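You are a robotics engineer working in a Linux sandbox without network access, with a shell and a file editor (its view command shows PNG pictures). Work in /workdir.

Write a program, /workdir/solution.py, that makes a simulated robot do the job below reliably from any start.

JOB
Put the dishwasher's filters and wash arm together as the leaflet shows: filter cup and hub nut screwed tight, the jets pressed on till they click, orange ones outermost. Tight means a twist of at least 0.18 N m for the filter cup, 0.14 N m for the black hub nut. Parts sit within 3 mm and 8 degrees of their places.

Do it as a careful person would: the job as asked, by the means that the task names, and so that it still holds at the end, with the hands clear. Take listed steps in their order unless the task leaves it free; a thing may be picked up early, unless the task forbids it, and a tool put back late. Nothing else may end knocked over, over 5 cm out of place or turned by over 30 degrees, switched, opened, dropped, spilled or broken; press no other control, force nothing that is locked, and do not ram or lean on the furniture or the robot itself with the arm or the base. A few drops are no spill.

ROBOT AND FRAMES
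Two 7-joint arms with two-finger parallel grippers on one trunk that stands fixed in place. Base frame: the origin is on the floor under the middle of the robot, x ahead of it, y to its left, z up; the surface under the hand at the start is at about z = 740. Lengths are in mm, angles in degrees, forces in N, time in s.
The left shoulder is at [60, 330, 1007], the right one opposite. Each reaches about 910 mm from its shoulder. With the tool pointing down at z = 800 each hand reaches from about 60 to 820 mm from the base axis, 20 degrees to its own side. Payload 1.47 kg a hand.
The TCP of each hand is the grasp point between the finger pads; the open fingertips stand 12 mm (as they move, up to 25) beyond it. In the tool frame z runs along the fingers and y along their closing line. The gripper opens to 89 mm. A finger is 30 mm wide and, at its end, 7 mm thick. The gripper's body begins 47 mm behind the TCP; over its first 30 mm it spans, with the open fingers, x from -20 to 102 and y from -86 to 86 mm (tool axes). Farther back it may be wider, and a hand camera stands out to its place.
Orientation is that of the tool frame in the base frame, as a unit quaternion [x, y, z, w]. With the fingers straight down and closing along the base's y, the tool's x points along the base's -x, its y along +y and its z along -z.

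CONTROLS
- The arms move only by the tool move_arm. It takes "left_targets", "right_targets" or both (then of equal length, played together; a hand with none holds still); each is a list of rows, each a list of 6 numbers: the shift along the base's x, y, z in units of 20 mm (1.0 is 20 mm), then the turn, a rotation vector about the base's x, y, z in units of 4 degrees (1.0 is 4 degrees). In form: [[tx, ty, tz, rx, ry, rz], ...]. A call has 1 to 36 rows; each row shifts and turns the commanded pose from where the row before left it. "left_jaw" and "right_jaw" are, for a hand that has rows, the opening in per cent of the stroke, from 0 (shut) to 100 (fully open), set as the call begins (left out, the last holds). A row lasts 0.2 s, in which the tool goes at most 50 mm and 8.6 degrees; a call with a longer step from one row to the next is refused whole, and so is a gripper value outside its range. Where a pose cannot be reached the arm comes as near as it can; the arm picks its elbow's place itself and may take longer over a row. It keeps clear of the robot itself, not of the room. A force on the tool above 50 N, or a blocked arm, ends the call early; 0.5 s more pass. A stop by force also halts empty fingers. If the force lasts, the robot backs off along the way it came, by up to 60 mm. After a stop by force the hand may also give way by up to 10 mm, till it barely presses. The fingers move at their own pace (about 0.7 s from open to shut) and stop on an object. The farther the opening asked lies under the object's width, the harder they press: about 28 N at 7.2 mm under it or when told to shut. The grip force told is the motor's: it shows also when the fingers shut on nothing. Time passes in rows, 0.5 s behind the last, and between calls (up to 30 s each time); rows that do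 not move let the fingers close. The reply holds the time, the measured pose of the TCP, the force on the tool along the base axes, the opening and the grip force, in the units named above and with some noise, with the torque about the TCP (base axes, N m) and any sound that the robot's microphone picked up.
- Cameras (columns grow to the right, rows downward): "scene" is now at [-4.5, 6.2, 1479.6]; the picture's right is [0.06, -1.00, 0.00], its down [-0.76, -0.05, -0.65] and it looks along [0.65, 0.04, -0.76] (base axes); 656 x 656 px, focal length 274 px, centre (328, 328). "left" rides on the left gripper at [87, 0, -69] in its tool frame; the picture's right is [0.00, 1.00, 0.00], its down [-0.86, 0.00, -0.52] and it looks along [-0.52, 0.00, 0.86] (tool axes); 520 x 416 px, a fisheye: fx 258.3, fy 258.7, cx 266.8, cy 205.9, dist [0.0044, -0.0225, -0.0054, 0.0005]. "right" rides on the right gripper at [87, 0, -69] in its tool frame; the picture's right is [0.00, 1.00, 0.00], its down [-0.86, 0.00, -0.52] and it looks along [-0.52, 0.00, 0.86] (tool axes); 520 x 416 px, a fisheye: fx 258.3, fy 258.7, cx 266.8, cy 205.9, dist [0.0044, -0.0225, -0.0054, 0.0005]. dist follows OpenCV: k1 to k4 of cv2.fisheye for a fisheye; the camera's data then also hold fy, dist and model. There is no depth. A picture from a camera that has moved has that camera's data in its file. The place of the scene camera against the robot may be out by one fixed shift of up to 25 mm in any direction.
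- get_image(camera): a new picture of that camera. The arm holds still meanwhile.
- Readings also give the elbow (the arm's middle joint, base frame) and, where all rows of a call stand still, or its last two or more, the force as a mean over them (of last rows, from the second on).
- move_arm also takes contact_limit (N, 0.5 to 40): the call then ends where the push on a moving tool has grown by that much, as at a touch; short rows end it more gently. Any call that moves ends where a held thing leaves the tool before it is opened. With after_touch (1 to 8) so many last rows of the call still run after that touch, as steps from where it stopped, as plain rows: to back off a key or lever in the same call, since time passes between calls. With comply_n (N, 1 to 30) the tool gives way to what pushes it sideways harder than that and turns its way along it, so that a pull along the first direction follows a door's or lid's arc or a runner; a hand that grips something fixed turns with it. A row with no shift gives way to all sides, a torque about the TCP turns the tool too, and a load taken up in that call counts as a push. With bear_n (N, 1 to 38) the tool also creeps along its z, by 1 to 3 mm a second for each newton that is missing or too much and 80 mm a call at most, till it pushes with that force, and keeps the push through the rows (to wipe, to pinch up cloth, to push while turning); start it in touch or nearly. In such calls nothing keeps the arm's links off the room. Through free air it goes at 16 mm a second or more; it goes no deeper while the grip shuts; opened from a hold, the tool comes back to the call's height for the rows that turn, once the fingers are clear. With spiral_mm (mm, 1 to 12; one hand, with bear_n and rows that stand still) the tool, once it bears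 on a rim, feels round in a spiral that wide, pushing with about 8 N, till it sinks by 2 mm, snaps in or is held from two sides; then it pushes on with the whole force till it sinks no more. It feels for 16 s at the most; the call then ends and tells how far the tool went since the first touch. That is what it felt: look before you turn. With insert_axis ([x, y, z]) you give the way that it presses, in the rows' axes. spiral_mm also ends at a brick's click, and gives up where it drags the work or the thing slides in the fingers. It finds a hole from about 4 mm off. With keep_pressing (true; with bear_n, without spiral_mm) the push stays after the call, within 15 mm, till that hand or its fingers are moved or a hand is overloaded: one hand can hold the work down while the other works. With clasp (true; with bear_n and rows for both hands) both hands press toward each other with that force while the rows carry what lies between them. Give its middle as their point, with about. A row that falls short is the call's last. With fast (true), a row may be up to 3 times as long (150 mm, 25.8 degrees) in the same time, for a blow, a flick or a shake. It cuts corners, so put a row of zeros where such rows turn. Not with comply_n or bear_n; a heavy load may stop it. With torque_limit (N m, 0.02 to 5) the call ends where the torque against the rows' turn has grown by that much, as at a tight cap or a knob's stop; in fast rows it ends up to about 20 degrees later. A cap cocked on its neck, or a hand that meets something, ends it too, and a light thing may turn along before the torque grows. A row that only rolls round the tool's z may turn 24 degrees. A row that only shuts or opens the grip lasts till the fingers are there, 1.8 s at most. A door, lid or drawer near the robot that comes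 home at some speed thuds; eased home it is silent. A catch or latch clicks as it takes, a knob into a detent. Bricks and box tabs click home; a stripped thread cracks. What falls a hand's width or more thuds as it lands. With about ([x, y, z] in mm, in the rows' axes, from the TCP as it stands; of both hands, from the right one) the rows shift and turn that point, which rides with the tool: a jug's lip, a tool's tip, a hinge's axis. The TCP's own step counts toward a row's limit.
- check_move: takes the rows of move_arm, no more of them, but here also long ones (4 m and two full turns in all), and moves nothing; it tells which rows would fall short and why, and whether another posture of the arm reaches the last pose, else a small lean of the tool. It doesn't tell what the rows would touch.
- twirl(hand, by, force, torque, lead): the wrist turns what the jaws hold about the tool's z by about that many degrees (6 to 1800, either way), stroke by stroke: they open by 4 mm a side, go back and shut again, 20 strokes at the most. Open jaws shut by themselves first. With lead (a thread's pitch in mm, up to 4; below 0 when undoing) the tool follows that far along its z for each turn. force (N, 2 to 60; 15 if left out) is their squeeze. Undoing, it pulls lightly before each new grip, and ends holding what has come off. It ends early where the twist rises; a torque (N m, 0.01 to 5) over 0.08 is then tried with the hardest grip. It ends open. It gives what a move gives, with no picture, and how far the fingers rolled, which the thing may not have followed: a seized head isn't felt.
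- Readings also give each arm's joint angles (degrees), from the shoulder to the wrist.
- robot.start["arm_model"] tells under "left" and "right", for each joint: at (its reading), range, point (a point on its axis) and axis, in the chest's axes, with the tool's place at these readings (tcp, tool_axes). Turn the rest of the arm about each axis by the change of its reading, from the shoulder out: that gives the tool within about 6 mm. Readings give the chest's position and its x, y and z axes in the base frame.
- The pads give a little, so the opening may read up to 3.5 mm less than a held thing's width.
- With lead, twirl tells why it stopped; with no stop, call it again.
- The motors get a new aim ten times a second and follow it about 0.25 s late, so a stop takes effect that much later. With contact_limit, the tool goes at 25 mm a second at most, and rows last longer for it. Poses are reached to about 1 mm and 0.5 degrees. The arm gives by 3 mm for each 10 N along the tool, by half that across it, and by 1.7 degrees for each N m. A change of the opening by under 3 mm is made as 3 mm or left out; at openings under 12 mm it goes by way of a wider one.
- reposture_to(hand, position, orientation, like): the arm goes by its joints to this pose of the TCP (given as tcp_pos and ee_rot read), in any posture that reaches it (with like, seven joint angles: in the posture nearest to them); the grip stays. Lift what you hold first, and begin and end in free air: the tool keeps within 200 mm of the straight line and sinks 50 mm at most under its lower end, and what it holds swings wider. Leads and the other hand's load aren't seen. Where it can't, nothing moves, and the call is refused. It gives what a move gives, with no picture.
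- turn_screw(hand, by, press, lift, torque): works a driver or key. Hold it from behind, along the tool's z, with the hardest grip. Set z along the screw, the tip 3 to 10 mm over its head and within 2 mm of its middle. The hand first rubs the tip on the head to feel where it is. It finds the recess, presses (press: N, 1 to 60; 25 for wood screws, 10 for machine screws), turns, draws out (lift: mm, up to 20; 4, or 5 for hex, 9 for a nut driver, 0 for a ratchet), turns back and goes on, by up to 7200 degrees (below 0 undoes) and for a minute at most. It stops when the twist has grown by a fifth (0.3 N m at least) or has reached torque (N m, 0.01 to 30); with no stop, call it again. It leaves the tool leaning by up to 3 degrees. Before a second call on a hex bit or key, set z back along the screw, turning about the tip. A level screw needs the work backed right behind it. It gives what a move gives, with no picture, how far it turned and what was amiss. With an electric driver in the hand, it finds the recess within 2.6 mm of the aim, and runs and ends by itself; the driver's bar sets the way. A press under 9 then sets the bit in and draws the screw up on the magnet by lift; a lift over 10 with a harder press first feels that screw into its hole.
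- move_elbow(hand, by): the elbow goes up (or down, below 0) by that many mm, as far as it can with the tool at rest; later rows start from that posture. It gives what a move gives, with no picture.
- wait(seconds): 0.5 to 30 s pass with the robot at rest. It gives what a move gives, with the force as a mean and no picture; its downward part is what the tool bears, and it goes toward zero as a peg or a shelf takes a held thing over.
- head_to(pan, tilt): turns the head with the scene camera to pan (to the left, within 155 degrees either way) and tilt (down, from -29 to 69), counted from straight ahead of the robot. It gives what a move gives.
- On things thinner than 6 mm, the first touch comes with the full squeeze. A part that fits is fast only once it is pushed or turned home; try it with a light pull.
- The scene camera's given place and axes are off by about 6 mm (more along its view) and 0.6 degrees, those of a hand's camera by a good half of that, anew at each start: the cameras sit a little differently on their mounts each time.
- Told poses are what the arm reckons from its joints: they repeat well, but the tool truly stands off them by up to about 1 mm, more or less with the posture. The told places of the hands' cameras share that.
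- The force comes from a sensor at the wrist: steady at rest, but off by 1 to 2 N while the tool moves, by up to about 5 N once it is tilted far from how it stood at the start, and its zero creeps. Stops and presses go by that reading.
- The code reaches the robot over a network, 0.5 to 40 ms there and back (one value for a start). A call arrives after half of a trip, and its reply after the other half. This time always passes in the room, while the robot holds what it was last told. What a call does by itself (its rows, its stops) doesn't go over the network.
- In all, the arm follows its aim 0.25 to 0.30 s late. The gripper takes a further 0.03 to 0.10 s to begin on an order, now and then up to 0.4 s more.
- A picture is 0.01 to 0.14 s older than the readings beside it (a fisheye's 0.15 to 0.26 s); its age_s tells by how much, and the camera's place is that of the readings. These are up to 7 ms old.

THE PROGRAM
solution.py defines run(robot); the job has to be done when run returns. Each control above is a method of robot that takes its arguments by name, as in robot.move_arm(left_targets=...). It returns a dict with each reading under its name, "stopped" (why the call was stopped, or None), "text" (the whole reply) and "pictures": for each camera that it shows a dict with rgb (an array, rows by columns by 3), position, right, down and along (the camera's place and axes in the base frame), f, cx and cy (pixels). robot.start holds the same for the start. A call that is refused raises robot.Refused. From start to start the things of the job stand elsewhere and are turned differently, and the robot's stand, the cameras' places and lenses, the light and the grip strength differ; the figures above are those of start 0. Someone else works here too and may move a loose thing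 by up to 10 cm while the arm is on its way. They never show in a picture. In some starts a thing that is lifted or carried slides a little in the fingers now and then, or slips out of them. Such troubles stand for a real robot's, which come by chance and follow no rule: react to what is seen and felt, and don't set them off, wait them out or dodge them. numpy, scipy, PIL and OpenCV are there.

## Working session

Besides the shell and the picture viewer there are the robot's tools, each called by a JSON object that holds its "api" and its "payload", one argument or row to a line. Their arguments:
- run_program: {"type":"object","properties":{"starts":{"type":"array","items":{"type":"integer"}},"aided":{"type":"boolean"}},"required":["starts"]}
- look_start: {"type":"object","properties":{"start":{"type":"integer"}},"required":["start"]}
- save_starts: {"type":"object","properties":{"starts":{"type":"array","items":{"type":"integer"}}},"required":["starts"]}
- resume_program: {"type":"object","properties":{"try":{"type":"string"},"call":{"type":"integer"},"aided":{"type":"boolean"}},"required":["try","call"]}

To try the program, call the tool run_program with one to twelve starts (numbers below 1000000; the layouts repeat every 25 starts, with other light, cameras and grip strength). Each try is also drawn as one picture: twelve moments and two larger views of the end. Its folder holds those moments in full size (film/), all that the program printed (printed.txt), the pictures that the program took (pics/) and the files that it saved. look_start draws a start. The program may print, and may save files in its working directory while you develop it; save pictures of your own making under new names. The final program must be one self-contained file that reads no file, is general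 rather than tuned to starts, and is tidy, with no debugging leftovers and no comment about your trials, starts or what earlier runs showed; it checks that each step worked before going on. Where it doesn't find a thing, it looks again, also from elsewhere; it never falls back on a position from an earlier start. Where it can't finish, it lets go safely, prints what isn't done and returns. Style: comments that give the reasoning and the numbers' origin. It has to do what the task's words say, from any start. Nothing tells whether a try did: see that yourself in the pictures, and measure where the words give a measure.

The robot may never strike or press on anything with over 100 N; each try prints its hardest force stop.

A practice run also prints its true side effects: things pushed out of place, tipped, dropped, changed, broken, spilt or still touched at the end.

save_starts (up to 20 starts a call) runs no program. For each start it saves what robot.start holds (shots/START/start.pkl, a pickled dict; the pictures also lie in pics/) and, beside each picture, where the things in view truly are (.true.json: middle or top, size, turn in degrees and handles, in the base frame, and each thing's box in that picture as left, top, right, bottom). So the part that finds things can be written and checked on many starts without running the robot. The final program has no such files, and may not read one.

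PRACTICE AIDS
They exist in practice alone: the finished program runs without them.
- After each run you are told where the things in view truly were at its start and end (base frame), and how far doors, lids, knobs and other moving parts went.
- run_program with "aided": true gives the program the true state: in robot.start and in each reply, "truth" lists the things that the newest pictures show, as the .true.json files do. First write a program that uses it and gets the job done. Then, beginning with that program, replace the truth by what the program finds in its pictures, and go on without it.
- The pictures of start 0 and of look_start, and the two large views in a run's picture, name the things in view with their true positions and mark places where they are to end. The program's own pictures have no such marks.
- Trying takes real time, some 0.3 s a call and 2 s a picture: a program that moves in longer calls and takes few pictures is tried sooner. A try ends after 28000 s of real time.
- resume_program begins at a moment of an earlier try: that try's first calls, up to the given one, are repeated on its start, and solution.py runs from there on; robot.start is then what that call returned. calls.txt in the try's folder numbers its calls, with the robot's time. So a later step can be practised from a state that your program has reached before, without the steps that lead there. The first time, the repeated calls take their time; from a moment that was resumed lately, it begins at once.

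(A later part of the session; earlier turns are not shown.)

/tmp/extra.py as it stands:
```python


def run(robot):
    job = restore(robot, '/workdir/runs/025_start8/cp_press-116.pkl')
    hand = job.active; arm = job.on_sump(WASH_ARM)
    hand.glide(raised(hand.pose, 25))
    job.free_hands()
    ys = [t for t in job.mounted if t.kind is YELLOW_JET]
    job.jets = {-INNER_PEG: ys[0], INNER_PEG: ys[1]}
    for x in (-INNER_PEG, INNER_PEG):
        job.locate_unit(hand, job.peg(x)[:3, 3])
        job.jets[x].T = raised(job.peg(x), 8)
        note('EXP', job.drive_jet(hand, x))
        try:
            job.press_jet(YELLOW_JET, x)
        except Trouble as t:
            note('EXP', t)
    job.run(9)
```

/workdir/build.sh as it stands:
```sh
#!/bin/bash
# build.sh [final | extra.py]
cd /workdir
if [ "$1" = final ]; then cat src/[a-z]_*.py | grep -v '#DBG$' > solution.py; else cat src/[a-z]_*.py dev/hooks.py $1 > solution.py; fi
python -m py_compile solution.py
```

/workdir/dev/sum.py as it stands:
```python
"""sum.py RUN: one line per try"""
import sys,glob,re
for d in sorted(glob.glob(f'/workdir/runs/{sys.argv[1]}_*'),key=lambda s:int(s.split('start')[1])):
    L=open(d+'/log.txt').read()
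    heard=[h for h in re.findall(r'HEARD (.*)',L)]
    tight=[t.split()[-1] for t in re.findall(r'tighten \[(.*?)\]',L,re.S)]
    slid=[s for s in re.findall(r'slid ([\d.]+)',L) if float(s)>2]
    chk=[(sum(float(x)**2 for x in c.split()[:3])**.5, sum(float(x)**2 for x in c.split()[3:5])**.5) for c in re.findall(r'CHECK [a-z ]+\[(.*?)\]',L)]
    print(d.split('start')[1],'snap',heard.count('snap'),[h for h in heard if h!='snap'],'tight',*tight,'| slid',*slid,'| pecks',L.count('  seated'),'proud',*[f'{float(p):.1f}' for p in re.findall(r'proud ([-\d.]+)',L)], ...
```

```bash
cd /workdir; ./build.sh final; python dev/sum.py 041
```

```text
45 snap 4 [] tight 0.38 0.25 | slid | pecks 6 proud -0.4 -1.4 -1.3 -1.0 | chk 0.9 2.2 | fit 0.92 0.68 0.73
47 snap 4 [] tight 0.3 0.23 0.29 | slid | pecks 6 proud -0.9 -0.7 -0.3 -0.5 | chk 0.8 0.8 | fit 0.85 0.57 0.64
48 snap 4 [] tight 0.52 0.38 | slid | pecks 6 proud -1.6 -0.2 -0.4 -0.6 | chk 0.6 0.9 | fit 0.88 0.64 0.65
52 snap 4 [] tight 0.61 0.33 | slid 2.01 | pecks 8 proud -0.7 -0.4 -1.1 -1.2 | chk 0.8 1.2 | fit 0.90 0.66 0.67
53 snap 4 [] tight 0.4 0.38 | slid 2.24 | pecks 6 proud -0.9 0.6 1.1 3.3 1.1 3.1 -1.1 -1.6 -1.5 | chk 1.2 1.5 | fit 0.88 0.68 0.66
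55 snap 4 [] tight 0.36 0.25 | slid 4.51 | pecks 8 proud -1.2 -0.9 0.9 0.7 0.4 -1.6 | chk 0.8 1.4 | fit 0.87 0.59 0.76
59 snap 0 [] tight 0.43 | slid | pecks 4 proud | chk 0.7 1.2 | fit 0.89 0.73 0.65
62 snap 4 [] tight 0.42 0.21 0.31 | slid | pecks 6 proud -0.7 -1.9 -1.3 0.5 | chk 0.7 0.7 | fit 0.94 0.67 0.83
```

```bash
cd /workdir; grep -n -A60 "CHECKPOINT 6" runs/041_start59/log.txt | cut -c1-260 | head -80
```

```text
76: 684.0 CHECKPOINT 6
77- 699.5   locate wash arm (682.7,-202.7,739.9;79.5) tilt 0.00 moved 0.14
78- 699.5 shift wash arm right 0.00 (682.7,-202.7,739.9;79.5) to (471.8,-169.2,766.2;139.5) leans 0.00 0.00
79- 710.8   measure wash arm 1 0.87 (682.0,-202.6,739.9;79.6)
80- 713.4   taken wash arm width 43.90 off [-0.29  0.    0.78]
81- 724.3   carried 22 top 797.14
82- 742.0   locate wash arm (472.2,-169.0,740.2;139.3) tilt 0.00 moved 0.66
83- 742.0 fetch wash arm left turn 0
84- 758.5   locate wash arm (471.8,-168.5,740.4;139.2) tilt 0.00 moved 0.61
85- 766.3   measure wash arm 1 0.99 (471.8,-168.8,740.4;139.3)
86- 768.9   taken wash arm width 43.90 off [-0.11 -0.   -0.23]
87- 783.5 TROUBLE the wash arm is no longer in the fingers
88- 884.6 stock [('leaflet', '(882.0,130.0,740.0;-2.0)', 0), ('sump', '(674.3,189.6,740.7;-87.1)', 0), ('screen', '(674.3,189.6,780.7;-87.1)', 0), ('filter cup', '(672.5,226.5,754.7;-87.1)', 0), ('strainer', '(672.5,226.5,780.7;-87.1)', 0), ('bearing ring', '(
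89- 909.2   locate wash arm (852.0,90.0,740.6;87.7) tilt 0.00 moved 0.98
90- 909.2 TROUBLE the wash arm cannot be taken where it is
91- 922.9   locate wash arm (852.0,90.0,740.2;87.7) tilt 0.00 moved 0.05
92- 922.9 TROUBLE the wash arm cannot be taken where it is
93- 936.0   locate wash arm (852.0,90.0,740.0;87.7) tilt 0.00 moved 0.05
94- 936.0 TROUBLE the wash arm cannot be taken where it is
95- 949.7   locate wash arm (851.9,90.0,740.2;87.7) tilt 0.00 moved 0.10
96- 949.7 TROUBLE the wash arm cannot be taken where it is
97- 962.7   locate wash arm (852.1,90.0,740.0;87.7) tilt 0.00 moved 0.21
98- 962.7 TROUBLE the wash arm cannot be taken where it is
99- 975.6   locate wash arm (852.0,90.0,740.1;87.7) tilt 0.00 moved 0.05
100- 975.6 TROUBLE the wash arm cannot be taken where it is
101- 989.3   locate wash arm (851.9,90.0,740.3;87.7) tilt 0.00 moved 0.10
102- 989.3 TROUBLE the wash arm cannot be taken where it is
```

```bash
cd /workdir; grep -n -A50 "CHECKPOINT 5" runs/041_start47/log.txt | cut -c1-260 | head -70; cat src/e_plan.py
```

```text
76: 641.0 CHECKPOINT 5
77- 659.7   locate bearing ring (741.6,25.2,740.0;-0.7) tilt 0.00 moved 0.41
78- 659.7 TROUBLE the bearing ring cannot be taken where it is
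79- 672.7   locate bearing ring (741.7,25.2,740.1;3.6) tilt 0.00 moved 0.10
80- 672.7 TROUBLE the bearing ring cannot be taken where it is
81- 686.0   locate bearing ring (741.7,25.0,740.2;2.7) tilt 0.00 moved 0.21
82- 686.0 TROUBLE the bearing ring cannot be taken where it is
83- 699.2   locate bearing ring (741.9,25.1,740.2;10.1) tilt 0.00 moved 0.17
84- 699.2 TROUBLE the bearing ring cannot be taken where it is
85- 713.0   locate bearing ring (741.9,25.2,740.2;9.1) tilt 0.00 moved 0.12
86- 713.0 TROUBLE the bearing ring cannot be taken where it is
87- 727.8   locate bearing ring (742.0,25.1,740.2;19.6) tilt 0.00 moved 0.17
88- 727.8 shift bearing ring left 0.00 (742.0,25.1,740.2;19.6) to (606.8,36.2,769.3;-10.5) leans 8.00 8.00
89- 735.3   measure bearing ring 1 0.67 (742.0,25.5,740.2;19.6)
90- 737.6   taken bearing ring width 27.50 off [-0.26 -0.    0.77]
91- 748.5   carried 22 top 799.85
92- 766.8   locate bearing ring (610.6,34.5,740.3;11.6) tilt 0.00 moved 0.37
93- 766.8 fetch bearing ring right turn 60
94- 785.2   measure screen 3 1.00 (649.7,-117.4,780.2;116.4) change [-0.65 -0.11  0.11 -0.   -0.    0.13]
95- 785.2   sump (650.1,-117.1,740.1;116.3) spindle [ 643.42 -103.63  740.12] screen [-0.16  0.43 40.06 -0.   -0.    0.09]
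96- 798.7   locate bearing ring (610.9,34.1,740.3;10.3) tilt 0.00 moved 0.47
97- 806.3   measure bearing ring 1 0.69 (610.8,33.7,740.3;130.4)
98- 808.6   taken bearing ring width 27.50 off [0.29 0.   0.16]
99- 817.8   carried 10 top 900.56
100- 818.8   inhand bearing ring 0.91 slid 0.86 [-0.61 -0.01  0.2   0.12 -1.73 -0.04]
101- 818.8   base screen 1.00
102- 826.9   seated bearing ring 0.00 0.00 off [0.57 0.21 0.22] F [ 0.2 -0.8  0.5]
103- 841.1   measure screen 3 1.00 (649.9,-117.6,780.2;116.4) change [-0.14 -0.5   0.1   0.   -0.    0.08]
104- 841.1   sump (650.3,-117.4,740.1;116.3) spindle [ 643.62 -103.96  740.14] screen [-0.01  0.38 40.08 -0.   -0.    0.09]
105- 841.1   CHECK bearing ring [ 0.11 -0.66  0.1   0.12  0.37  0.08] 0.82
106- 841.1 CHECKPOINT 6
107- 841.1 fetch wash arm right turn 180
108- 852.1   locate wash arm (716.1,-357.5,740.4;93.7) tilt 0.00 moved 0.35
109- 858.5   measure wash arm 1 0.90 (715.9,-357.1,740.4;-86.2)
110- 861.4   taken wash arm width 44.00 off [-0.   0.   0.5]
111- 878.4   carried 27 top 900.86
112- 879.5   inhand wash arm 0.94 slid 1.11 [ 0.35  0.55 -0.52  0.32  0.03 -0.13]
113- 879.5   base screen 1.00
114- 886.7   seated wash arm 0.00 0.00 off [0.49 0.15 0.32] F [ 0.4 -0.9  0.8]
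115- 899.5   measure screen 3 1.00 (649.7,-117.4,780.4;116.3) change [-0.51  0.02  0.22  0.   -0.   -0.01]
116- 899.5   sump (650.0,-117.1,740.3;116.2) spindle [ 643.41 -103.69  740.31] screen [-0.09  0.37 40.04 -0.   -0.    0.05]
117- 899.5   arm 0.97 (644.1,-103.6,823.3;116.2) [0.69 0.08 0.27 0.   0.   0.  ]
118- 899.5   CHECK wash arm [-0.41 -0.6   0.26  0.61 -0.08  0.  ] 0.97
119- 899.5 CHECKPOINT 7
120- 899.5 fetch hub nut right turn 0
121- 911.9   locate hub nut (478.5,-260.6,739.8;-9.3) tilt 0.00 moved 0.48
122- 918.9   measure hub nut 1 0.67 (478.3,-261.0,739.8;-159.4)
123- 921.2   taken hub nut width 31.60 off [0.09 0.   0.6 ]
124- 935.0   carried 24 top 902.69
125- 936.0   inhand hub nut 0.92 slid 0.59 [-0.33  0.25 -0.29  0.   -0.5   0.  ]
126- 936.0   base wash arm 0.81


# ---------------------------------------------------------------- planning

# Where a part is taken: the place along its x, the height of the fingertips and of the
# top of the gripped faces above its foot, and its width there.
Hold = collections.namedtuple("Hold", "x tips top width")
HOLDS = {SUMP: Hold(SPINDLE, 53, 74, 24.6), SCREEN: Hold(TAB, 4.5, 20, 36), CUP: Hold(0, 31.5, 40, 47),
         STRAINER: Hold(0, 17.8, 28.7, 7.4), RING: Hold(0, 1.5, 8.4, 27.5), WASH_ARM: Hold(0, 2.5, 14, 44),
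         NUT: Hold(0, 3.5, 18.5, 31.8), YELLOW_JET: Hold(0, 4, 14.6, 17.8), ORANGE_JET: Hold(0, 4, 14.6, 21.8)}
ARM_ENDS = [Hold(x, 1.5, 14, 26.6) for x in (120, -120)]  # for drawing it in from afar
OPENING = 12  # the jaws open this much wider than the part

Grasp = collections.namedtuple("Grasp", "cost hand hold T")


def tool_at(T, hold, turn, lean=0, bearing=0):
    """The tool's pose for taking a part at T, leaning toward a bearing; None if it leans too far to pinch it."""
    bearing -= yaw_of(T)
    frame = pose(yaw=bearing, pitch=-lean) @ pose(yaw=turn - bearing, pitch=180)
    dip = abs(frame[2, :2]) @ [15, (hold.width + OPENING) / 2 + 7]  # of the tips' lowest corner
    if hold.tips + dip + abs(frame[2, 1]) * hold.width / 2 > hold.top - 3.5:
        return None
    return T @ pose(hold.x, 0, hold.tips + dip) @ frame @ pose(z=-fingertip(hold.width))


def turns_of(kind):
    """The ways of holding it: across a tab or bar from either side, a round part anyhow."""
    return range(0, 360, 180 if kind.period and kind is not SUMP else 15)


def strain(hand, T, width, points, rise=APPROACH):
    """How awkward it is for the hand to work at T: about 0 to 3, inf if it cannot."""
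    room = hand.room(T, width, points)
    fingers, body = (apply(T, corners(boxes))[:, 2].min() - TABLE for boxes in (finger_boxes(width), HAND_BOXES))
    joints = hand.arm.solve(T) if room > 3 and fingers > 0 and body > 8 else None
    if joints is None or hand.arm.solve(raised(T, rise)) is None:
        return math.inf
    stretch = hand.arm.stretch(T[:3, 3])
    wrist = max(0, abs(joints[6]) - 120) / 60 + max(0, abs(joints[4]) - 30) / 30
    return max(0, 15 - room) / 6 + wrist + max(0, stretch - 550, 350 - stretch) / 150


def best_grasp(hand, kind, T, points, turns=None, lean=0, hold=None, aside=0):
    hold, grasps = hold or HOLDS[kind], [Grasp(math.inf, hand, hold, None)]
    for turn in turns or turns_of(kind):
        P = tool_at(T, hold, turn, lean, hand.arm.bearing(T[:3, 3]))
        if P is not None:
            P = P @ pose(aside)
            askew = 10 * abs(P[:3, 1] @ T[:3, 2])  # leaning sideways, the fingers would cock the part
            grasps.append(Grasp(strain(hand, P, hold.width + OPENING, points) + askew, hand, hold, P))
    return min(grasps, key=lambda grasp: grasp.cost)


def upright_grasp(hands, thing, points):
    """The best grasp by either hand. It leans no more than the reach calls for; a part
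    that stands against another is taken near the edge of the pads."""
    holds = [HOLDS[thing.kind]] + (ARM_ENDS if thing.kind is WASH_ARM else [])
    for lean, aside in [(lean, 0) for lean in range(0, 29, 4)] + [(0, 6), (0, -6), (0, 10), (0, -10)]:
        grasp = min((best_grasp(hand, thing.kind, thing.T, points, lean=lean, hold=hold, aside=aside)
                     for hand in hands for hold in holds), key=lambda g: g.cost + abs(g.hold.x) / 100)
        if grasp.cost < math.inf:
            break
    return grasp


# The gripper's body keeps 15 mm over the table between these leans; the first lowers the camera.
LEANS = (10, -62)


def fallen_grasp(hands, thing, points):
    """The best grasp of a fallen part, and the lean at which to set it down again.

    With its top toward the camera, leaning back raises that. Any other grasp only serves to get it clear.
    """
    kind, options = thing.kind, []
    x, y, z = thing.T[:3, 2]
    ahead = math.degrees(math.atan2(-y, -x))
    waist = apply(thing.T, kind.waist)
    for turn, lean, tips in itertools.product((-9, 9, *range(0, 360, 15)), (LEANS[0], 28, -10, -30),
                                              (kind.lowest(thing.T) + 1.5, waist[2] - 5)):
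        rights = lean == LEANS[0] and (z < -0.99 or abs(turn) < 10)
        end = max(LEANS[1], lean - tilt_of(thing.T)) if rights else lean
        aside = 8 * np.sign(end)  # it is held 7 mm from the corner of the pads that will end lowest
        T = tool(*waist, ahead + turn, lean) @ pose(-aside)
        hold = Hold(0, 0, 0, np.ptp(apply(inv(T) @ thing.T, kind.skin)[:, 1]))
        corner, edge = apply(T, [(along, 0, fingertip(hold.width)) for along in (15 * np.sign(lean), aside)])[:, 2]
        if tips + edge - corner > waist[2] + 1:
            continue  # the pads would not reach down to its middle
        T = T @ pose(z=(tips - corner) / T[2, 2])
        skew = abs(T[:2, 1] @ [x, y])  # 0 with the pads on its round wall, 1 on its ends; between, they turn it
        price = 3 * skew + 12 * skew * (1 - skew) + 6 * (not rights) + (tips - TABLE) / 10
        for hand in hands:
            options.append((Grasp(strain(hand, T, hold.width + OPENING, points) + price, hand, hold, T), end))
    return min(options, key=lambda option: option[0].cost)


def free_turning(hand, T, width, points):
    """How far the tool at T can turn clockwise, and the other way, in steps of 5 degrees."""
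    def reach(way):
        for turn in range(5, 185, 5):
            P = T @ pose(yaw=way * turn)  # the tool's z points down
            joints = hand.arm.solve(P)
            if joints is None or abs(joints[6] - start[6]) > turn + 20 or hand.room(P, width, points) < 3:
                return turn - 5
        return 180

    start = hand.arm.solve(T)
    return reach(1), reach(-1)
```

View /workdir/runs/041_start59/film.png

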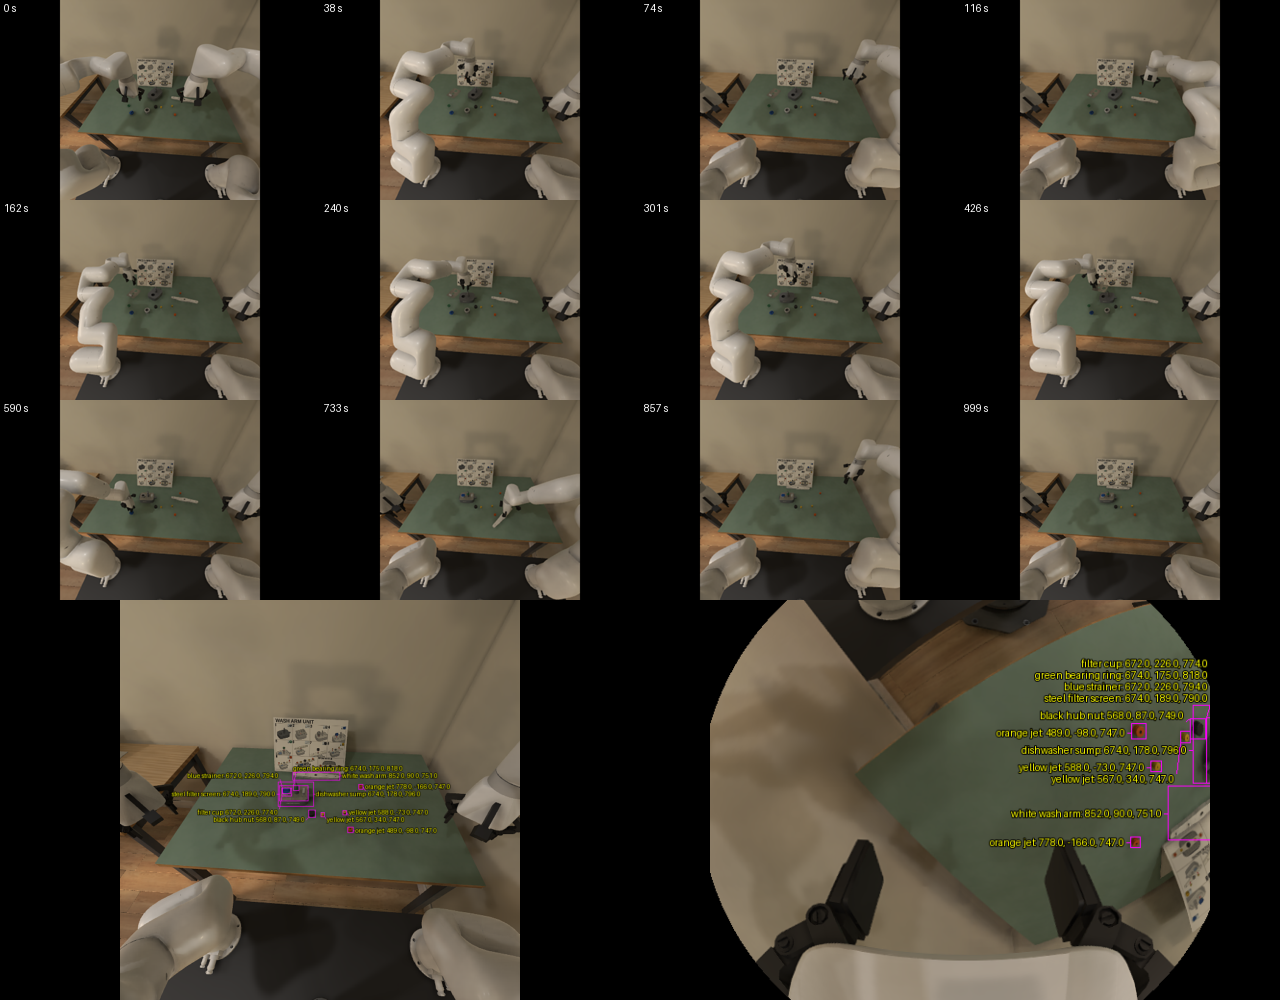

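```bash
cd /workdir; awk '$1>=766 && $1<=790' runs/041_start59/trace.txt | cut -c1-260; ls runs/041_start59/film; cat src/d_hand.py
```

```text
 766.3   > l wait [0.5] (471.7,-168.8,766.4;139.4) e[-0.1, -0.3, -0.2] F[0.3, 0.0, 0.5] T[-0.04, 0.05, 0.03] w56.0  
 766.3   measure wash arm 1 0.99 (471.8,-168.8,740.4;139.3)
 767.8   > l move [[0.0, 0.0, 0.0, 0.0, 0.0, 0.0], 0.0] (471.7,-168.8,766.5;139.4) e[-0.1, -0.3, -0.1] F[0.4, 0.0, 0.4] T[-0.04, 0.03, 0.04] w43.9  
 768.9   > l wait [0.5] (471.7,-168.8,766.4;139.4) e[-0.1, -0.3, -0.2] F[0.3, 0.2, 0.5] T[-0.07, 0.04, 0.03] w43.9  
 768.9   taken wash arm width 43.90 off [-0.11 -0.   -0.23]
 770.2   > l move [[-0.1, -0.3, 29.8, 0.0, 0.1, 0.1]] (471.6,-169.0,796.4;139.4) e[-0.1, -0.2, 0.0] F[0.2, 0.0, -0.4] T[-0.02, 0.04, 0.03] w43.9  
 771.5   > l repo [] (500.9,-143.3,796.2;152.1) e[-0.0, -0.2, -0.1] F[0.2, 0.0, -0.3] T[-0.01, 0.03, 0.03] w43.9  
 772.6   > l repo [] (527.9,-115.0,796.0;164.9) e[-0.3, 0.2, -0.2] F[0.3, 0.0, -0.3] T[-0.02, 0.05, 0.02] w43.9  
 774.3   > l repo [] (553.4,-86.8,797.4;177.5) e[-0.1, -1.3, 1.2] F[0.5, -0.1, 0.0] T[-0.03, 0.08, 0.02] w43.9  
 775.3   > l repo [] (575.8,-55.6,796.2;-169.8) e[-1.1, -1.2, 0.0] F[-0.3, -0.4, 0.0] T[0.03, -0.02, 0.04] w43.9  
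 776.4   > l repo [] (597.8,-22.3,820.8;-156.9) e[-0.3, -0.4, 0.8] F[0.3, 0.1, -0.5] T[-0.03, 0.04, 0.03] w43.9  
 777.3   > l repo [] (616.7,10.6,843.6;-144.3) e[-0.5, -1.3, -0.4] F[0.2, -0.3, -0.4] T[0.01, 0.03, 0.02] w43.9  
 779.1   > l repo [] (634.2,46.2,899.0;-131.7) e[0.2, -0.5, -1.0] F[0.2, -0.2, -0.4] T[0.0, 0.04, 0.02] w43.9  
 780.8   > l repo [] (648.2,81.5,900.1;-118.8) e[-0.3, -0.9, 0.1] F[0.2, 0.2, -0.5] T[-0.04, 0.03, 0.04] w43.9  
 781.9   > l repo [] (660.5,118.4,900.8;-105.8) e[-0.1, -0.5, 0.8] F[0.3, 0.0, -0.2] T[-0.01, 0.04, 0.03] w43.9  
 783.5   > l repo [] (669.9,155.0,901.0;-93.4) e[0.0, 0.0, 0.0] F[0.2, 0.1, 0.4] T[-0.03, 0.02, 0.02] w0.0 stopped (left hand): the held thing left the tool; the commanded pose  
 783.5 TROUBLE the wash arm is no longer in the fingers
 784.5   > l move [[0.0, 0.0, 0.0, 0.0, 0.0, 0.0], 13.513513513513514] (669.9,155.0,901.0;-93.4) e[0.0, 0.0, 0.0] F[0.0, 0.1, 0.4] T[-0.02, 0.01, 0.03] w12.1  
 786.1   > l move [[0.0, 0.0, 45.0, 0.0, 0.0, 0.0]] (670.1,154.9,946.8;-93.4) e[0.2, -0.1, 0.8] F[0.2, 0.1, 0.5] T[-0.03, 0.04, 0.01] w12.1  
 787.6   > l move [[0.0, 0.0, 0.0, 0.0, 0.0, 0.0], 100.0] (670.0,155.0,946.0;-93.4) e[0.1, 0.0, 0.0] F[0.3, 0.0, 0.4] T[-0.02, 0.05, 0.02] w88.7  
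00_0s.png
01_38s.png
02_74s.png
03_116s.png
04_162s.png
05_240s.png
06_301s.png
07_426s.png
08_590s.png
09_733s.png
10_857s.png
11_999s.png


# ---------------------------------------------------------------- moving

APPROACH = 30  # the last stretch toward a part, and the first away from it, is straight


def rows(A, B, stride):
    """Equal steps from one pose to another, of that length and 8 degrees at most; 36 fill a call."""
    step = step_between(A, B)
    count = min(36, math.ceil(max(norm(step[:3]) / stride, norm(step[3:]) / 8, 1)))
    return [step / count] * count


class Arm:
    """The joints of one arm, from the model that the robot gives at the start."""

    def __init__(self, model, chest, side):
        self.side = side  # 1 is left, -1 right
        self.at = np.array(model["at"])
        self.limits = np.array(model["range"])
        self.points = np.array(model["point"]) + chest
        self.axes = np.array(model["axis"]) / norm(model["axis"], axis=1)[:, None]
        self.tcp = np.eye(4)
        self.tcp[:3, :3] = Rotation.from_matrix(np.transpose(model["tool_axes"])).as_matrix()
        self.tcp[:3, 3] = np.add(model["tcp"], chest)
        self.shoulder = self.points[0, :2]

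    def forward(self, joints):
        """The tool's pose, and how it changes with each joint (per radian)."""
        T, points, axes = np.eye(4), [], []
        for point, axis, turn in zip(self.points, self.axes, joints - self.at):
            points.append(apply(T, point))
            axes.append(T[:3, :3] @ axis)
            link = nudge([0, 0, 0, *(axis * turn)])
            link[:3, 3] = point - link[:3, :3] @ point
            T = T @ link
        T = T @ self.tcp
        return T, np.c_[np.cross(axes, T[:3, 3] - points), axes].T

    def way(self, start, end):
        """The tool's poses between two postures, about 20 mm or 7 degrees apart."""
        count = 2 + int(max(abs(end - start) / [1.7, 1.7, 1.7, 2.5, 7, 4, 7]))
        return [self.forward(joints)[0] for joints in np.linspace(start, end, count)]

    def bearing(self, point):
        x, y = point[:2] - self.shoulder
        return math.degrees(math.atan2(y, x))

    def stretch(self, point):
        return norm(point[:2] - self.shoulder)

    def solve(self, T):
        """Joints for this pose with the elbow straight up, clear of walls; else None."""
        if self.stretch(apply(T, [0, 0, -250])) < 230 or self.stretch(T[:3, 3]) > 900:  # wrist and TCP
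            return None
        bearing = self.bearing(T[:3, 3])
        joints = np.array([-self.side * bearing, 10, 0, 100, 0, 70, self.side * (yaw_of(T) - bearing) - 180])
        free = [0, 1, 3, 4, 5, 6]
        for _ in range(12):
            now, change = self.forward(joints)
            miss = step_between(now, T)
            if norm(miss) < 0.3:
                joints[6] = wrap(joints[6])
                inside = (joints > self.limits[:, 0] + 8) & (joints < self.limits[:, 1] - 8)
                # Under 36 degrees the elbow is nearly straight and the arm moves poorly.
                return joints if inside.all() and joints[3] > 36 else None
            turn = np.degrees(np.linalg.solve(change[:, free], np.r_[miss[:3], np.radians(miss[3:])]))
            joints[free] += turn * min(1, 30 / abs(turn).max())
        return None

    def drawn_in(self, T, distance):
        """The pose T, brought that much nearer to the shoulder."""
        return pose(*(self.shoulder - T[:2, 3]) / self.stretch(T[:3, 3]) * distance) @ T

    def above(self, T, z):
        """The pose T raised to z at least, and drawn in if it is out of reach there."""
        T = raised(T, max(0, z - T[2, 3]))
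        poses = (self.drawn_in(T, distance) for distance in range(0, 260, 20))
        return next((P for P in poses if self.solve(P) is not None), None)


class Hand:
    """One arm with its gripper and camera. `obstacles` gives points to keep clear of."""

    STILL = [0] * 6

    def __init__(self, robot, name, obstacles):
        self.robot, self.name, self.obstacles, self.reading = robot, name, obstacles, robot.start
        side = 1 if name == "left" else -1
        self.arm = Arm(robot.start["arm_model"][name], np.array(robot.start["chest position"]), side)
        self.camera = Camera()
        self.held = None  # the thing in the fingers
        self.grip = None  # the tool's pose in that thing's frame
        self.aim = self.pose  # what the arm was last told; it misses that by 0.3 mm, anew each time
        self.heard = ""
        # Close to its own shoulder and high up: clear of the other arm and of side walls.
        self.rest = self.rolled(270, 480, 1060, 25) if side > 0 else self.rolled(310, -370, 1060, 25)

    def rolled(self, x, y, z, roll):
        """Fingers down. At roll 0 the camera faces the shoulder, and the wrist is at its stop."""
        return tool(x, y, z, self.arm.bearing(np.array([x, y])) + self.arm.side * roll)

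    def read(self, name):
        return np.array(self.reading[f"{self.name}_{name}"])

    @property
    def pose(self):
        T = pose(*self.read("tcp_pos"))
        T[:3, :3] = Rotation.from_quat(self.read("ee_rot")).as_matrix()
        return T

    @property
    def width(self):
        return float(self.read("grip_width"))

    def call(self, control, aim, **arguments):
        """Run one control that leads to `aim`; tells whether it was stopped early."""
        before = self.width
        try:
            self.reading = getattr(self.robot, control)(**arguments)
        except self.robot.Refused as refusal:
            raise NoWay(f"the {self.name} arm refused a move: {refusal}") from None
        self.aim = self.pose if self.reading["stopped"] else aim
        self.heard += str(self.reading.get("heard") or "")
        trace(self, control, arguments)  #DBG
        if self.held:
            self.held.T = self.pose @ inv(self.grip)
            name = self.held.kind.name
            if self.width < 3 or "left the tool" in str(self.reading["stopped"]):
                self.held = None
                raise Lost(f"the {name} is no longer in the fingers")
            if self.width < before - 3:
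                raise Lost(f"the fingers have closed further on the {name}")
        return bool(self.reading["stopped"])

    def move(self, steps, width=None, **options):
        """Rows in mm and degrees. The jaws' full stroke is 88.8 mm."""
        options[f"{self.name}_targets"] = (np.array(steps) / [20, 20, 20, 4, 4, 4]).tolist()
        if width is not None:
            options[f"{self.name}_jaw"] = min(100.0, width / 0.888)
        return self.call("move_arm", functools.reduce(stepped, steps, self.aim), **options)

    def glide(self, T, stride=20, **options):
        """Straight to a pose nearby."""
        return self.move(rows(self.aim, T, stride), **options)

    def jaws(self, width):
        self.move([self.STILL], width)

    def feel(self):
        """Come to rest; gives the mean force that pushes the tool up."""
        self.call("wait", self.aim, seconds=0.5)
        return self.read("ft_force")[2]

    def bear(self, force, turn=0, line=None):
        """One step toward pushing along the tool with this force; gives the twist.

        Sideways the tool gives way, or acts as a spring of 5 N/mm that is tied to the z axis of `line`.
        """
        T = self.pose
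        stray = np.zeros(3) if line is None else apply(inv(T), line[:3, 3]) * [1, 1, 0]
        x, y, z = self.read("ft_force") @ T[:3, :3]
        ahead = 0.3 * (force + z)  # the arm gives by at least 0.3 mm/N along the tool, 0.15 across
        shift = T[:3, :3] @ ([0.15 * x, 0.15 * y, ahead] + 0.7 * stray)
        # It gives by swinging about its shoulder, 190 mm higher up, and so would slide outward.
        shift += (self.arm.drawn_in(T, ahead * 190 / self.arm.stretch(T[:3, 3])) - T)[:3, 3]
        self.move([[*shift, 0, 0, turn], self.STILL, self.STILL])
        return self.read("ft_torque")[2]

    def ease(self):
        """Take back what the arm has given under a push, so that it does not jump when it lets go."""
        self.glide(self.pose, stride=4)

    def tighten(self, twist, room):
        """Turn on in small steps till this twist is felt twice running, by `room` degrees at most.

        The sump would spin on the table from 0.15 N m on, so it is pushed down meanwhile.
        Gives the twist that was reached.
        """
        felt = [self.bear(14) for _ in range(3)]
        while min(felt[-2:]) < twist and room > 0:
            turn = np.clip(8 * (twist - felt[-1]), 0.6, 2) if felt[-1] < twist else 0
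            felt.append(self.bear(14, -turn))
            room -= turn
        note("  tighten", np.array(felt))  #DBG
        self.ease()
        return min(felt[-2:])

    def press(self, limit, line=None):
        """Push harder, by about 2 N a step, till there is a click or this force; tells whether it clicked."""
        for _ in range(30):
            force = self.read("ft_force")[2]
            if "snap" in self.heard or force > limit:
                break
            self.bear(force + 5, line=line)
            trace_press(self)  #DBG
        return "snap" in self.heard

    def check_grip(self, view):
        """See where the held part is, and allow for it if it has slid in the fingers."""
        def rate(down):
            seen = Thing(thing.kind, pose(*view.pose[:3, 1] * down) @ thing.T)
            share = fit([seen], [view], [4, 4, 4, 4, 4, 2], NARROW)
            slid = norm(apply(seen.T - thing.T, thing.kind.skin), axis=1).max()
            return share - 0.01 * min(slid, 10), slid, seen.T

        thing = self.held
        share, slid, T = max(map(rate, (0, -3, 3, -6, 6)), key=lambda rated: rated[0])
        note("  inhand", thing.kind.name, share, "slid", slid, step_between(thing.T, T).reshape(2, 3).dot(self.pose[:3, :3]).ravel())  #DBG
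        if share < 0.4:
            raise Trouble(f"the {thing.kind.name} sits askew in the fingers")
        if slid > 2:  # less than that is within the error of one picture
            thing.T, self.grip = T, inv(T) @ self.pose

    def room(self, T, width, points, held=None):
        """The least gap between the points and the hand at T, with what it holds."""
        least = gap(points, T, finger_boxes(width) + HAND_BOXES)
        return min(least, gap(points, T @ inv(self.grip), held.kind.boxes)) if held else least

    def joints_for(self, T):
        joints = self.arm.solve(T)
        if joints is None:
            raise NoWay(f"the {self.name} hand does not reach {T[:3, 3].round()}")
        return joints

    def swing(self, T):
        """To a pose by the joints: along straight lines the elbow would stray."""
        if self.call("reposture_to", T, hand=self.name, position=T[:3, 3].tolist(), like=self.joints_for(T).tolist(),
                     orientation=Rotation.from_matrix(T[:3, :3]).as_quat().tolist()):
            raise Trouble(f"the {self.name} arm was stopped on its way")

    def fly(self, goal):
        """Take the empty hand to the goal, over whatever is in the way."""
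        def room(T):
            return min(self.room(T, self.width, points), 2 * (T[2, 3] - 30 - TABLE))

        if norm(step_between(self.pose, goal)) < 2:
            return
        points, now = self.obstacles(), self.read("joint angles")
        # The arm's model is good to 6 mm, and its path between two poses is not promised.
        offset = pose(*(self.pose - self.arm.forward(now)[0])[:3, 3])
        needed = min(20, room(self.pose), room(goal), room(offset @ goal)) - 2
        for z in range(760, 1100, 30):
            stops = [self.arm.above(T, z) for T in (self.pose, goal) if T[2, 3] < z] + [goal]
            if any(T is None for T in stops):
                continue
            joints = [now, *map(self.joints_for, stops)]
            if all(room(offset @ T) >= needed for leg in zip(joints, joints[1:]) for T in self.arm.way(*leg)):
                for T in stops:
                    self.swing(T)
                return
        raise NoWay(f"the {self.name} hand has no clear way to {goal[:3, 3].round()}")

    def carry(self, goal):
        """Take the held part there slowly and no higher than need be, so that a fall would be a small one."""
        def lowest_safe(T):
            floor = T[2, 3] + TABLE + APPROACH - self.held.kind.lowest(T @ inv(self.grip))
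            rooms = {}
            for z in np.arange(floor, floor + 170, 8):
                rooms[z] = self.room(raised(T, z - T[2, 3]), self.width, points, self.held)
                if rooms[z] > 15:
                    break
            if max(rooms.values()) < 3:
                raise Trouble(f"the {self.held.kind.name} cannot be carried to {goal[:3, 3].round()}")
            return max(rooms, key=rooms.get)

        points = self.obstacles([self.held])
        way = self.arm.way(self.read("joint angles"), self.joints_for(goal))
        way[0] = self.pose
        heights = ndimage.maximum_filter1d([lowest_safe(T) for T in way], 5)
        stops = [self.arm.above(raised(T, -300), z) for T, z in zip(way, heights)]
        for T in stops[:-1:2] + stops[-1:] + [goal]:  # hops of 40 mm leave the arm no time to gain speed
            if T is not None and norm(step_between(self.aim, T)) > 1:
                self.swing(T)
        note("  carried", len(stops), "top", heights.max())  #DBG

    def look(self):
        self.feel()  # the picture is up to 0.26 s old, so the arm has to be at rest first
        picture = self.robot.get_image(camera=self.name)["pictures"][self.name]
        keep(self, picture)  #DBG
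        return View(self.camera, picture, self.pose, self.width)

    def look_round(self, point, z, rolls=(60, 180, 300)):
        """Pictures from all sides of a point: errors of the camera's place then cancel."""
        points, views = self.obstacles(), []
        turned = self.arm.side * (yaw_of(self.pose) - self.arm.bearing(self.pose[:3, 3])) % 360
        for roll in sorted(rolls, reverse=bool(turned > 180)):
            for rise, back in sorted(itertools.product(range(0, 200, 20), range(0, 150, 30)), key=sum):
                T = self.arm.above(self.arm.drawn_in(self.rolled(*point[:2], z, roll), back), z + rise)
                if T is not None and self.room(T, self.width, points) > 22:
                    with contextlib.suppress(NoWay):  # then it is tried from higher up or farther back
                        self.fly(T)
                        views.append(self.look())
                        break
        return views
```

```bash
cd /workdir; cat src/a_geom.py src/b_parts.py
```

```text
"""Put the dishwasher's wash arm unit together in the leaflet's order.

The parts are found in the hand cameras' pictures: first by colour, then by fitting the edges of simple
models to pictures from several sides. Each part is measured anew before it is taken, lowered onto its
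seat by feel, and looked at afterwards. The cup and the nut are turned till the wrist feels their twist,
the jets pressed till they click. A step that fails is repeated, if need be after a new look at the table.

Lengths are in mm, angles in degrees, forces in N; a pose is a 4x4 matrix.
"""
import collections
import contextlib
import functools
import itertools
import math

import cv2
import numpy as np
from numpy.linalg import inv, norm
from scipy import ndimage
from scipy.spatial.distance import cdist
from scipy.spatial.transform import Rotation

TABLE = 740.0  # height of the table top, as the task gives it


class Trouble(Exception):
    """A step did not go as planned; the text says what was seen or felt."""


class NoWay(Trouble):
    """A hand cannot get to a pose, and has not set out for it."""


class Lost(Trouble):
    """Something is not where it was, so the table has to be looked over again."""


# ---------------------------------------------------------------- geometry

def pose(x=0.0, y=0.0, z=0.0, yaw=0.0, pitch=0.0):
    """A frame at (x, y, z), turned about z and then about its own y."""
    c, s = math.cos(math.radians(yaw)), math.sin(math.radians(yaw))
    cp, sp = math.cos(math.radians(pitch)), math.sin(math.radians(pitch))
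    return np.array([[c * cp, -s, c * sp, x], [s * cp, c, s * sp, y],
                     [-sp, 0, cp, z], [0, 0, 0, 1.0]])


def tool(x, y, z, yaw=0.0, lean=0.0):
    """Fingers down, leaning toward the bearing `yaw`, the camera behind them."""
    return pose(x, y, z, yaw, 180 - lean)


def nudge(six):
    """The pose made of a shift and a rotation vector."""
    T = np.eye(4)
    T[:3, :3] = cv2.Rodrigues(np.radians(np.array(six[3:], float)))[0]
    T[:3, 3] = six[:3]
    return T


def step_between(A, B):
    """Shift and rotation vector, in base axes, that lead from pose A to pose B."""
    turn = Rotation.from_matrix(B[:3, :3] @ A[:3, :3].T).as_rotvec(degrees=True)
    return np.r_[B[:3, 3] - A[:3, 3], turn]


def stepped(T, step):
    """The pose that such a step leads to."""
    origin = pose(*T[:3, 3])
    return origin @ nudge(step) @ inv(origin) @ T


def apply(T, points):
    return np.asarray(points, float) @ T[:3, :3].T + T[:3, 3]


def raised(T, dz):
    return pose(z=dz) @ T


def yaw_of(T):
    """Read from the y axis, which stays level when a tool leans."""
    return math.degrees(math.atan2(-T[0, 1], T[1, 1]))


def tilt_of(T):
    return math.degrees(math.acos(np.clip(T[2, 2], -1, 1)))


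def wrap(angle, period=360):
    return (angle + period / 2) % period - period / 2


def apart(A, B):
    """Level distance between two poses."""
    return norm(A[:2, 3] - B[:2, 3])


# ---------------------------------------------------------------- the parts

def circle(radius, x=0.0):
    """Corners of a 32-gon whose sides touch the circle."""
    angles = np.linspace(0, 2 * np.pi, 32, endpoint=False)
    return np.c_[np.cos(angles), np.sin(angles)] * radius / np.cos(np.pi / 32) + [x, 0]


def mirrored(quarter, x=0.0):
    """An outline from its first quarter, with a corner every 5 mm or less."""
    half = np.vstack([quarter, np.array(quarter)[::-1] * [-1, 1]])
    whole = np.vstack([half, -half]) + [x, 0]
    return np.vstack([np.linspace(a, b, math.ceil(norm(b - a) / 5), endpoint=False)
                      for a, b in zip(whole, np.roll(whole, -1, 0))])


def rounded(a, b):
    """The sump's outline: a superellipse of the fourth degree."""
    ways = circle(1)
    ways = np.vstack([np.linspace(p, q, 3, endpoint=False) for p, q in zip(ways, np.roll(ways, -1, 0))])
    return ways / norm(ways / [a, b], 4, axis=1)[:, None]


class Prism:
    """An upright convex block. Only `sharp` ones are drawn well enough to measure by."""

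    def __init__(self, outline, bottom, top, sharp=True):
        self.outline, self.bottom, self.top, self.sharp = outline, bottom, top, sharp
        sides = np.roll(outline, -1, 0) - outline
        self.middles = outline + sides / 2
        self.along = np.c_[sides, np.zeros(len(sides))] / norm(sides, axis=1)[:, None]
        self.normals = np.vstack([np.cross(self.along, [0, 0, 1]), [0, 0, 1], [0, 0, -1]])
        self.offsets = np.r_[(self.normals[:-2, :2] * outline).sum(1), top, -bottom]
        self.box = ([*outline.min(0), bottom], [*outline.max(0), top])

    def silhouette(self, eye):
        """Points, and their tangents, where a face seen from `eye` meets a hidden one."""
        *sides, top, bottom = self.normals @ eye > self.offsets
        sides = np.array(sides)
        points = [at_height(self.middles[sides != top], self.top),
                  at_height(self.middles[sides != bottom], self.bottom)]
        tangents = [self.along[sides != top], self.along[sides != bottom]]
        flanks = self.outline[sides != np.roll(sides, 1)]
        for z in np.arange(self.bottom + 3, self.top - 2, 3):
            points.append(at_height(flanks, z))
            tangents.append(np.tile([0, 0, 1], (len(flanks), 1)))
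        return np.vstack(points), np.vstack(tangents)

    def skin(self):
        """Points on the walls and the top, too close for a fingertip to fit between."""
        low, high = self.outline.min(0), self.outline.max(0)
        grid = np.mgrid[low[0] + 4:high[0]:8, low[1] + 4:high[1]:8].reshape(2, -1).T
        grid = grid[(grid @ self.normals[:-2, :2].T < self.offsets[:-2]).all(1)]
        walls = [at_height(self.outline, z) for z in [*np.arange(self.top, self.bottom, -14), self.bottom]]
        return np.vstack(walls + [at_height(grid, self.top)])

    def depth(self, points):
        """How far inside the block each point lies; below 0 is outside."""
        return (self.offsets - points @ self.normals.T).min(1)

    def entry(self, eye, points):
        """Where each ray from `eye` enters the block: 1 is at its point, inf is never."""
        slope = (points - eye) @ self.normals.T + 1e-12
        share = (self.offsets - 0.05 - self.normals @ eye) / slope
        first = np.where(slope < 0, share, -np.inf).max(1)
        last = np.where(slope > 0, share, np.inf).min(1)
        return np.where((first < last) & (last > 0), first, np.inf)


def at_height(outline, z):
    return np.c_[outline, np.full(len(outline), float(z))]


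# Colours as (log R/G, log B/G, log brightness) less the table's own: that takes out
# a camera's colour cast and exposure. Measured in the hand cameras' pictures.
SHADES = [("table", 0, 0, 0), ("table", 0.02, -0.07, -0.4), ("black", 0.16, 0.1, -0.9),
          ("grey", 0.14, 0.11, -0.2), ("white", 0.15, 0.08, 0.5), ("blue", -0.32, 0.65, -0.5),
          ("green", -0.45, -0.25, -0.5), ("yellow", 0.33, -0.87, 0), ("orange", 0.84, -0.5, -0.27)]


class Kind:
    """What a part looks like. The first block is its main one; holes go through that."""

    def __init__(self, name, colours, blocks, holes=(), period=0, rims=(), tilts=()):
        self.name, self.colours, self.blocks = name, colours.split(), blocks
        self.holes = [Prism(hole, blocks[0].bottom, blocks[0].top) for hole in holes]
        self.rims = self.holes + list(rims)  # top outlines that stand out by their shading
        self.vivid = not {"grey", "white"} & set(self.colours)  # its edges outdo all others nearby
        self.period = period  # the turn after which it looks the same; 0 if it is round
        self.tilts = tilts  # the angles from upright at which it can lie after a fall
        self.waist = np.array([0, 0, (blocks[0].bottom + blocks[0].top) / 2])
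        self.skin = np.vstack([block.skin() for block in blocks])
        self.boxes = [block.box for block in blocks]
        self.radius = norm(self.skin[:, :2], axis=1).max()

    def lowest(self, T):
        return apply(T, self.skin)[:, 2].min()

    def entry(self, eye, points):
        return np.min([block.entry(eye, points) for block in self.blocks], 0)

    def edges(self, eye):
        """The outline and rims seen from `eye`: points, tangents, and how far behind each
        point the ray meets the part again (inf for rims, which stand out even then)."""
        found = [block.silhouette(eye) + (False,) for block in self.blocks if block.sharp]
        found += [(at_height(rim.middles, rim.top), rim.along, True) for rim in self.rims]
        points, tangents = (np.vstack([f[i] for f in found]) for i in (0, 1))
        rim = np.concatenate([np.full(len(f[0]), f[2]) for f in found])
        entry = self.entry(eye, points)
        shown = entry > 0.99
        return points[shown], tangents[shown], np.where(rim, np.inf, entry)[shown]


# Sizes were measured by fitting these blocks to close pictures from all sides.
# The origin is under the middle of each part; the sump's x points to its spout.
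WELL, SPINDLE, TAB = -37.0, 15.0, 53.3
INNER_PEG, OUTER_PEG = 61.8, 115.7
SUMP = Kind("sump", "grey black",
            [Prism(rounded(78, 60), 0, 40), Prism(circle(12.3, SPINDLE), 40, 74),
             Prism(circle(7.5, SPINDLE), 74, 98), Prism(circle(6.8, SPINDLE), 98, 112),
             Prism(mirrored([(12, 11)], 88), 5, 30, False)],
            [circle(19.2, WELL)], 360)
SCREEN = Kind("screen", "grey white",
              [Prism(mirrored([(70, 44), (60, 54)]), 0, 2.2), Prism(mirrored([(6, 18)], TAB), 2, 20, False)],
              [circle(20, WELL), circle(13.5, SPINDLE)], 360)
CUP = Kind("filter cup", "white grey", [Prism(circle(24), 28, 40), Prism(circle(18.5), 0.5, 28)],
           [circle(15.8)], tilts=(79, 180))
BAR = Prism(mirrored([(14.5, 3.7)]), 16.2, 28.7)
STRAINER = Kind("strainer", "blue", [Prism(circle(20), 14, 16.2), Prism(circle(14), 0, 14), BAR],
                period=180, rims=[BAR], tilts=(68, 143))
RING = Kind("bearing ring", "green", [Prism(circle(13.75), 0.2, 8.4)], tilts=(90,))
WASH_ARM = Kind("wash arm", "white",
                [Prism(mirrored([(138.6, 7), (132, 12.6), (31.9, 18.6)]), 0, 14),
                 Prism(mirrored([(31.9, 18.6), (14.2, 22)]), 0, 14)]
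                + [Prism(circle(3.8, x), 14, 23, False) for x in (INNER_PEG, -INNER_PEG, OUTER_PEG, -OUTER_PEG)],
                [circle(8.3)], 180)
# The bore in its foot tells which way up the nut or a jet lies.
NUT = Kind("hub nut", "black grey", [Prism(circle(15.8), 0.3, 18.4)],
           rims=[Prism(circle(7.9), 0, 0.3)], tilts=(90, 180))
BORE = Prism(circle(4.5), 0, 0.4)
YELLOW_JET = Kind("yellow jet", "yellow", [Prism(circle(8.75), 0.4, 14.6)], rims=[BORE], tilts=(90, 180))
ORANGE_JET = Kind("orange jet", "orange", [Prism(circle(10.75), 0.4, 14.6)], rims=[BORE], tilts=(90, 180))
# The leaflet is 420 wide and leans back by 20 degrees from its front edge, its origin.
LEAFLET = Kind("leaflet", "white grey black", [Prism(mirrored([(50, 210)], 50), 0, 1)])
LEAFLET.skin = np.array([(x + 0.36 * z, y, z) for z in range(0, 271, 10) for y in range(-215, 216, 10)
                         for x in ((0, 30, 60, 90) if abs(y) == 215 else (0,))])


class Thing:
    def __init__(self, kind, T):
        self.kind, self.T = kind, T

    def entry(self, eye, points):
        """Where the rays from `eye` meet it. Only the screen is thin enough to see through."""
        eye, points = apply(inv(self.T), eye), apply(inv(self.T), points)
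        entry = self.kind.entry(eye, points)
        for hole in self.kind.holes if self.kind is SCREEN else []:
            entry[hole.entry(eye, points) < entry + 1e-6] = np.inf
        return entry

    def buries(self, points):
        """Which of the points lie well inside its main block."""
        local = apply(inv(self.T), points)
        depths = [self.kind.blocks[0].depth(local)] + [-hole.depth(local) for hole in self.kind.holes]
        return np.min(depths, 0) > 2

    def covers(self, point, margin):
        """Whether the point lies over or under the thing, or within the margin of it."""
        outline = cv2.convexHull(apply(self.T, self.kind.skin)[:, :2].astype(np.float32))
        return cv2.pointPolygonTest(outline, point[:2].tolist(), True) > -margin

    @property
    def fallen(self):
        """Whether it does anything but stand on the table."""
        return tilt_of(self.T) > 3 or self.T[2, 3] > TABLE + 3

    @property
    def middle(self):
        return apply(self.T, self.kind.skin.mean(0))

    def sits_in(self, seat):
        """The task allows 3 mm and 8 degrees; a little of that is left for the measuring."""
        off = inv(seat) @ self.T
        twist = abs(yaw_of(off)) if self.kind is SCREEN else 0  # the others may stand at any turn
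        return norm(off[:3, 3]) < 2.5 and max(tilt_of(off), twist) < 7


def fingertip(width):
    """How far the tips stand beyond the TCP: the fingers swing on links 55 mm long."""
    return math.sqrt(55 ** 2 - (width / 2 - 9) ** 2) - 29.7


def finger_boxes(width):
    """The two fingers as (low corner, high corner) in the tool frame; they thicken upward."""
    tip, half = fingertip(width), width / 2
    boxes = [((-15, half, tip - 15), (15, half + 9, tip)),
             ((-15, half, tip - 45), (15, half + 18, tip - 15)),
             ((-20, min(half, 25), -47), (20, half + 30, tip - 45))]
    return boxes + [((a[0], -b[1], a[2]), (b[0], -a[1], b[2])) for a, b in boxes]


# The gripper's body as the task gives it, then the camera's holder and the wrist behind it.
HAND_BOXES = [((-20, -86, -77), (102, 86, -47)), ((-50, -90, -130), (115, 90, -77)),
              ((-50, -50, -330), (50, 50, -130))]


def corners(boxes):
    return [corner for box in boxes for corner in itertools.product(*zip(*box))]


def gap(points, T, boxes):
    """The least distance from the points to boxes that are given in the frame T."""
    low, high = np.transpose(boxes, (1, 0, 2))
    local = apply(inv(T), points)
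    local = local[((local > low.min(0) - 50) & (local < high.max(0) + 50)).all(1)][:, None]
    return norm(np.maximum(np.maximum(low - local, local - high), 0), axis=2).min(initial=50)
```

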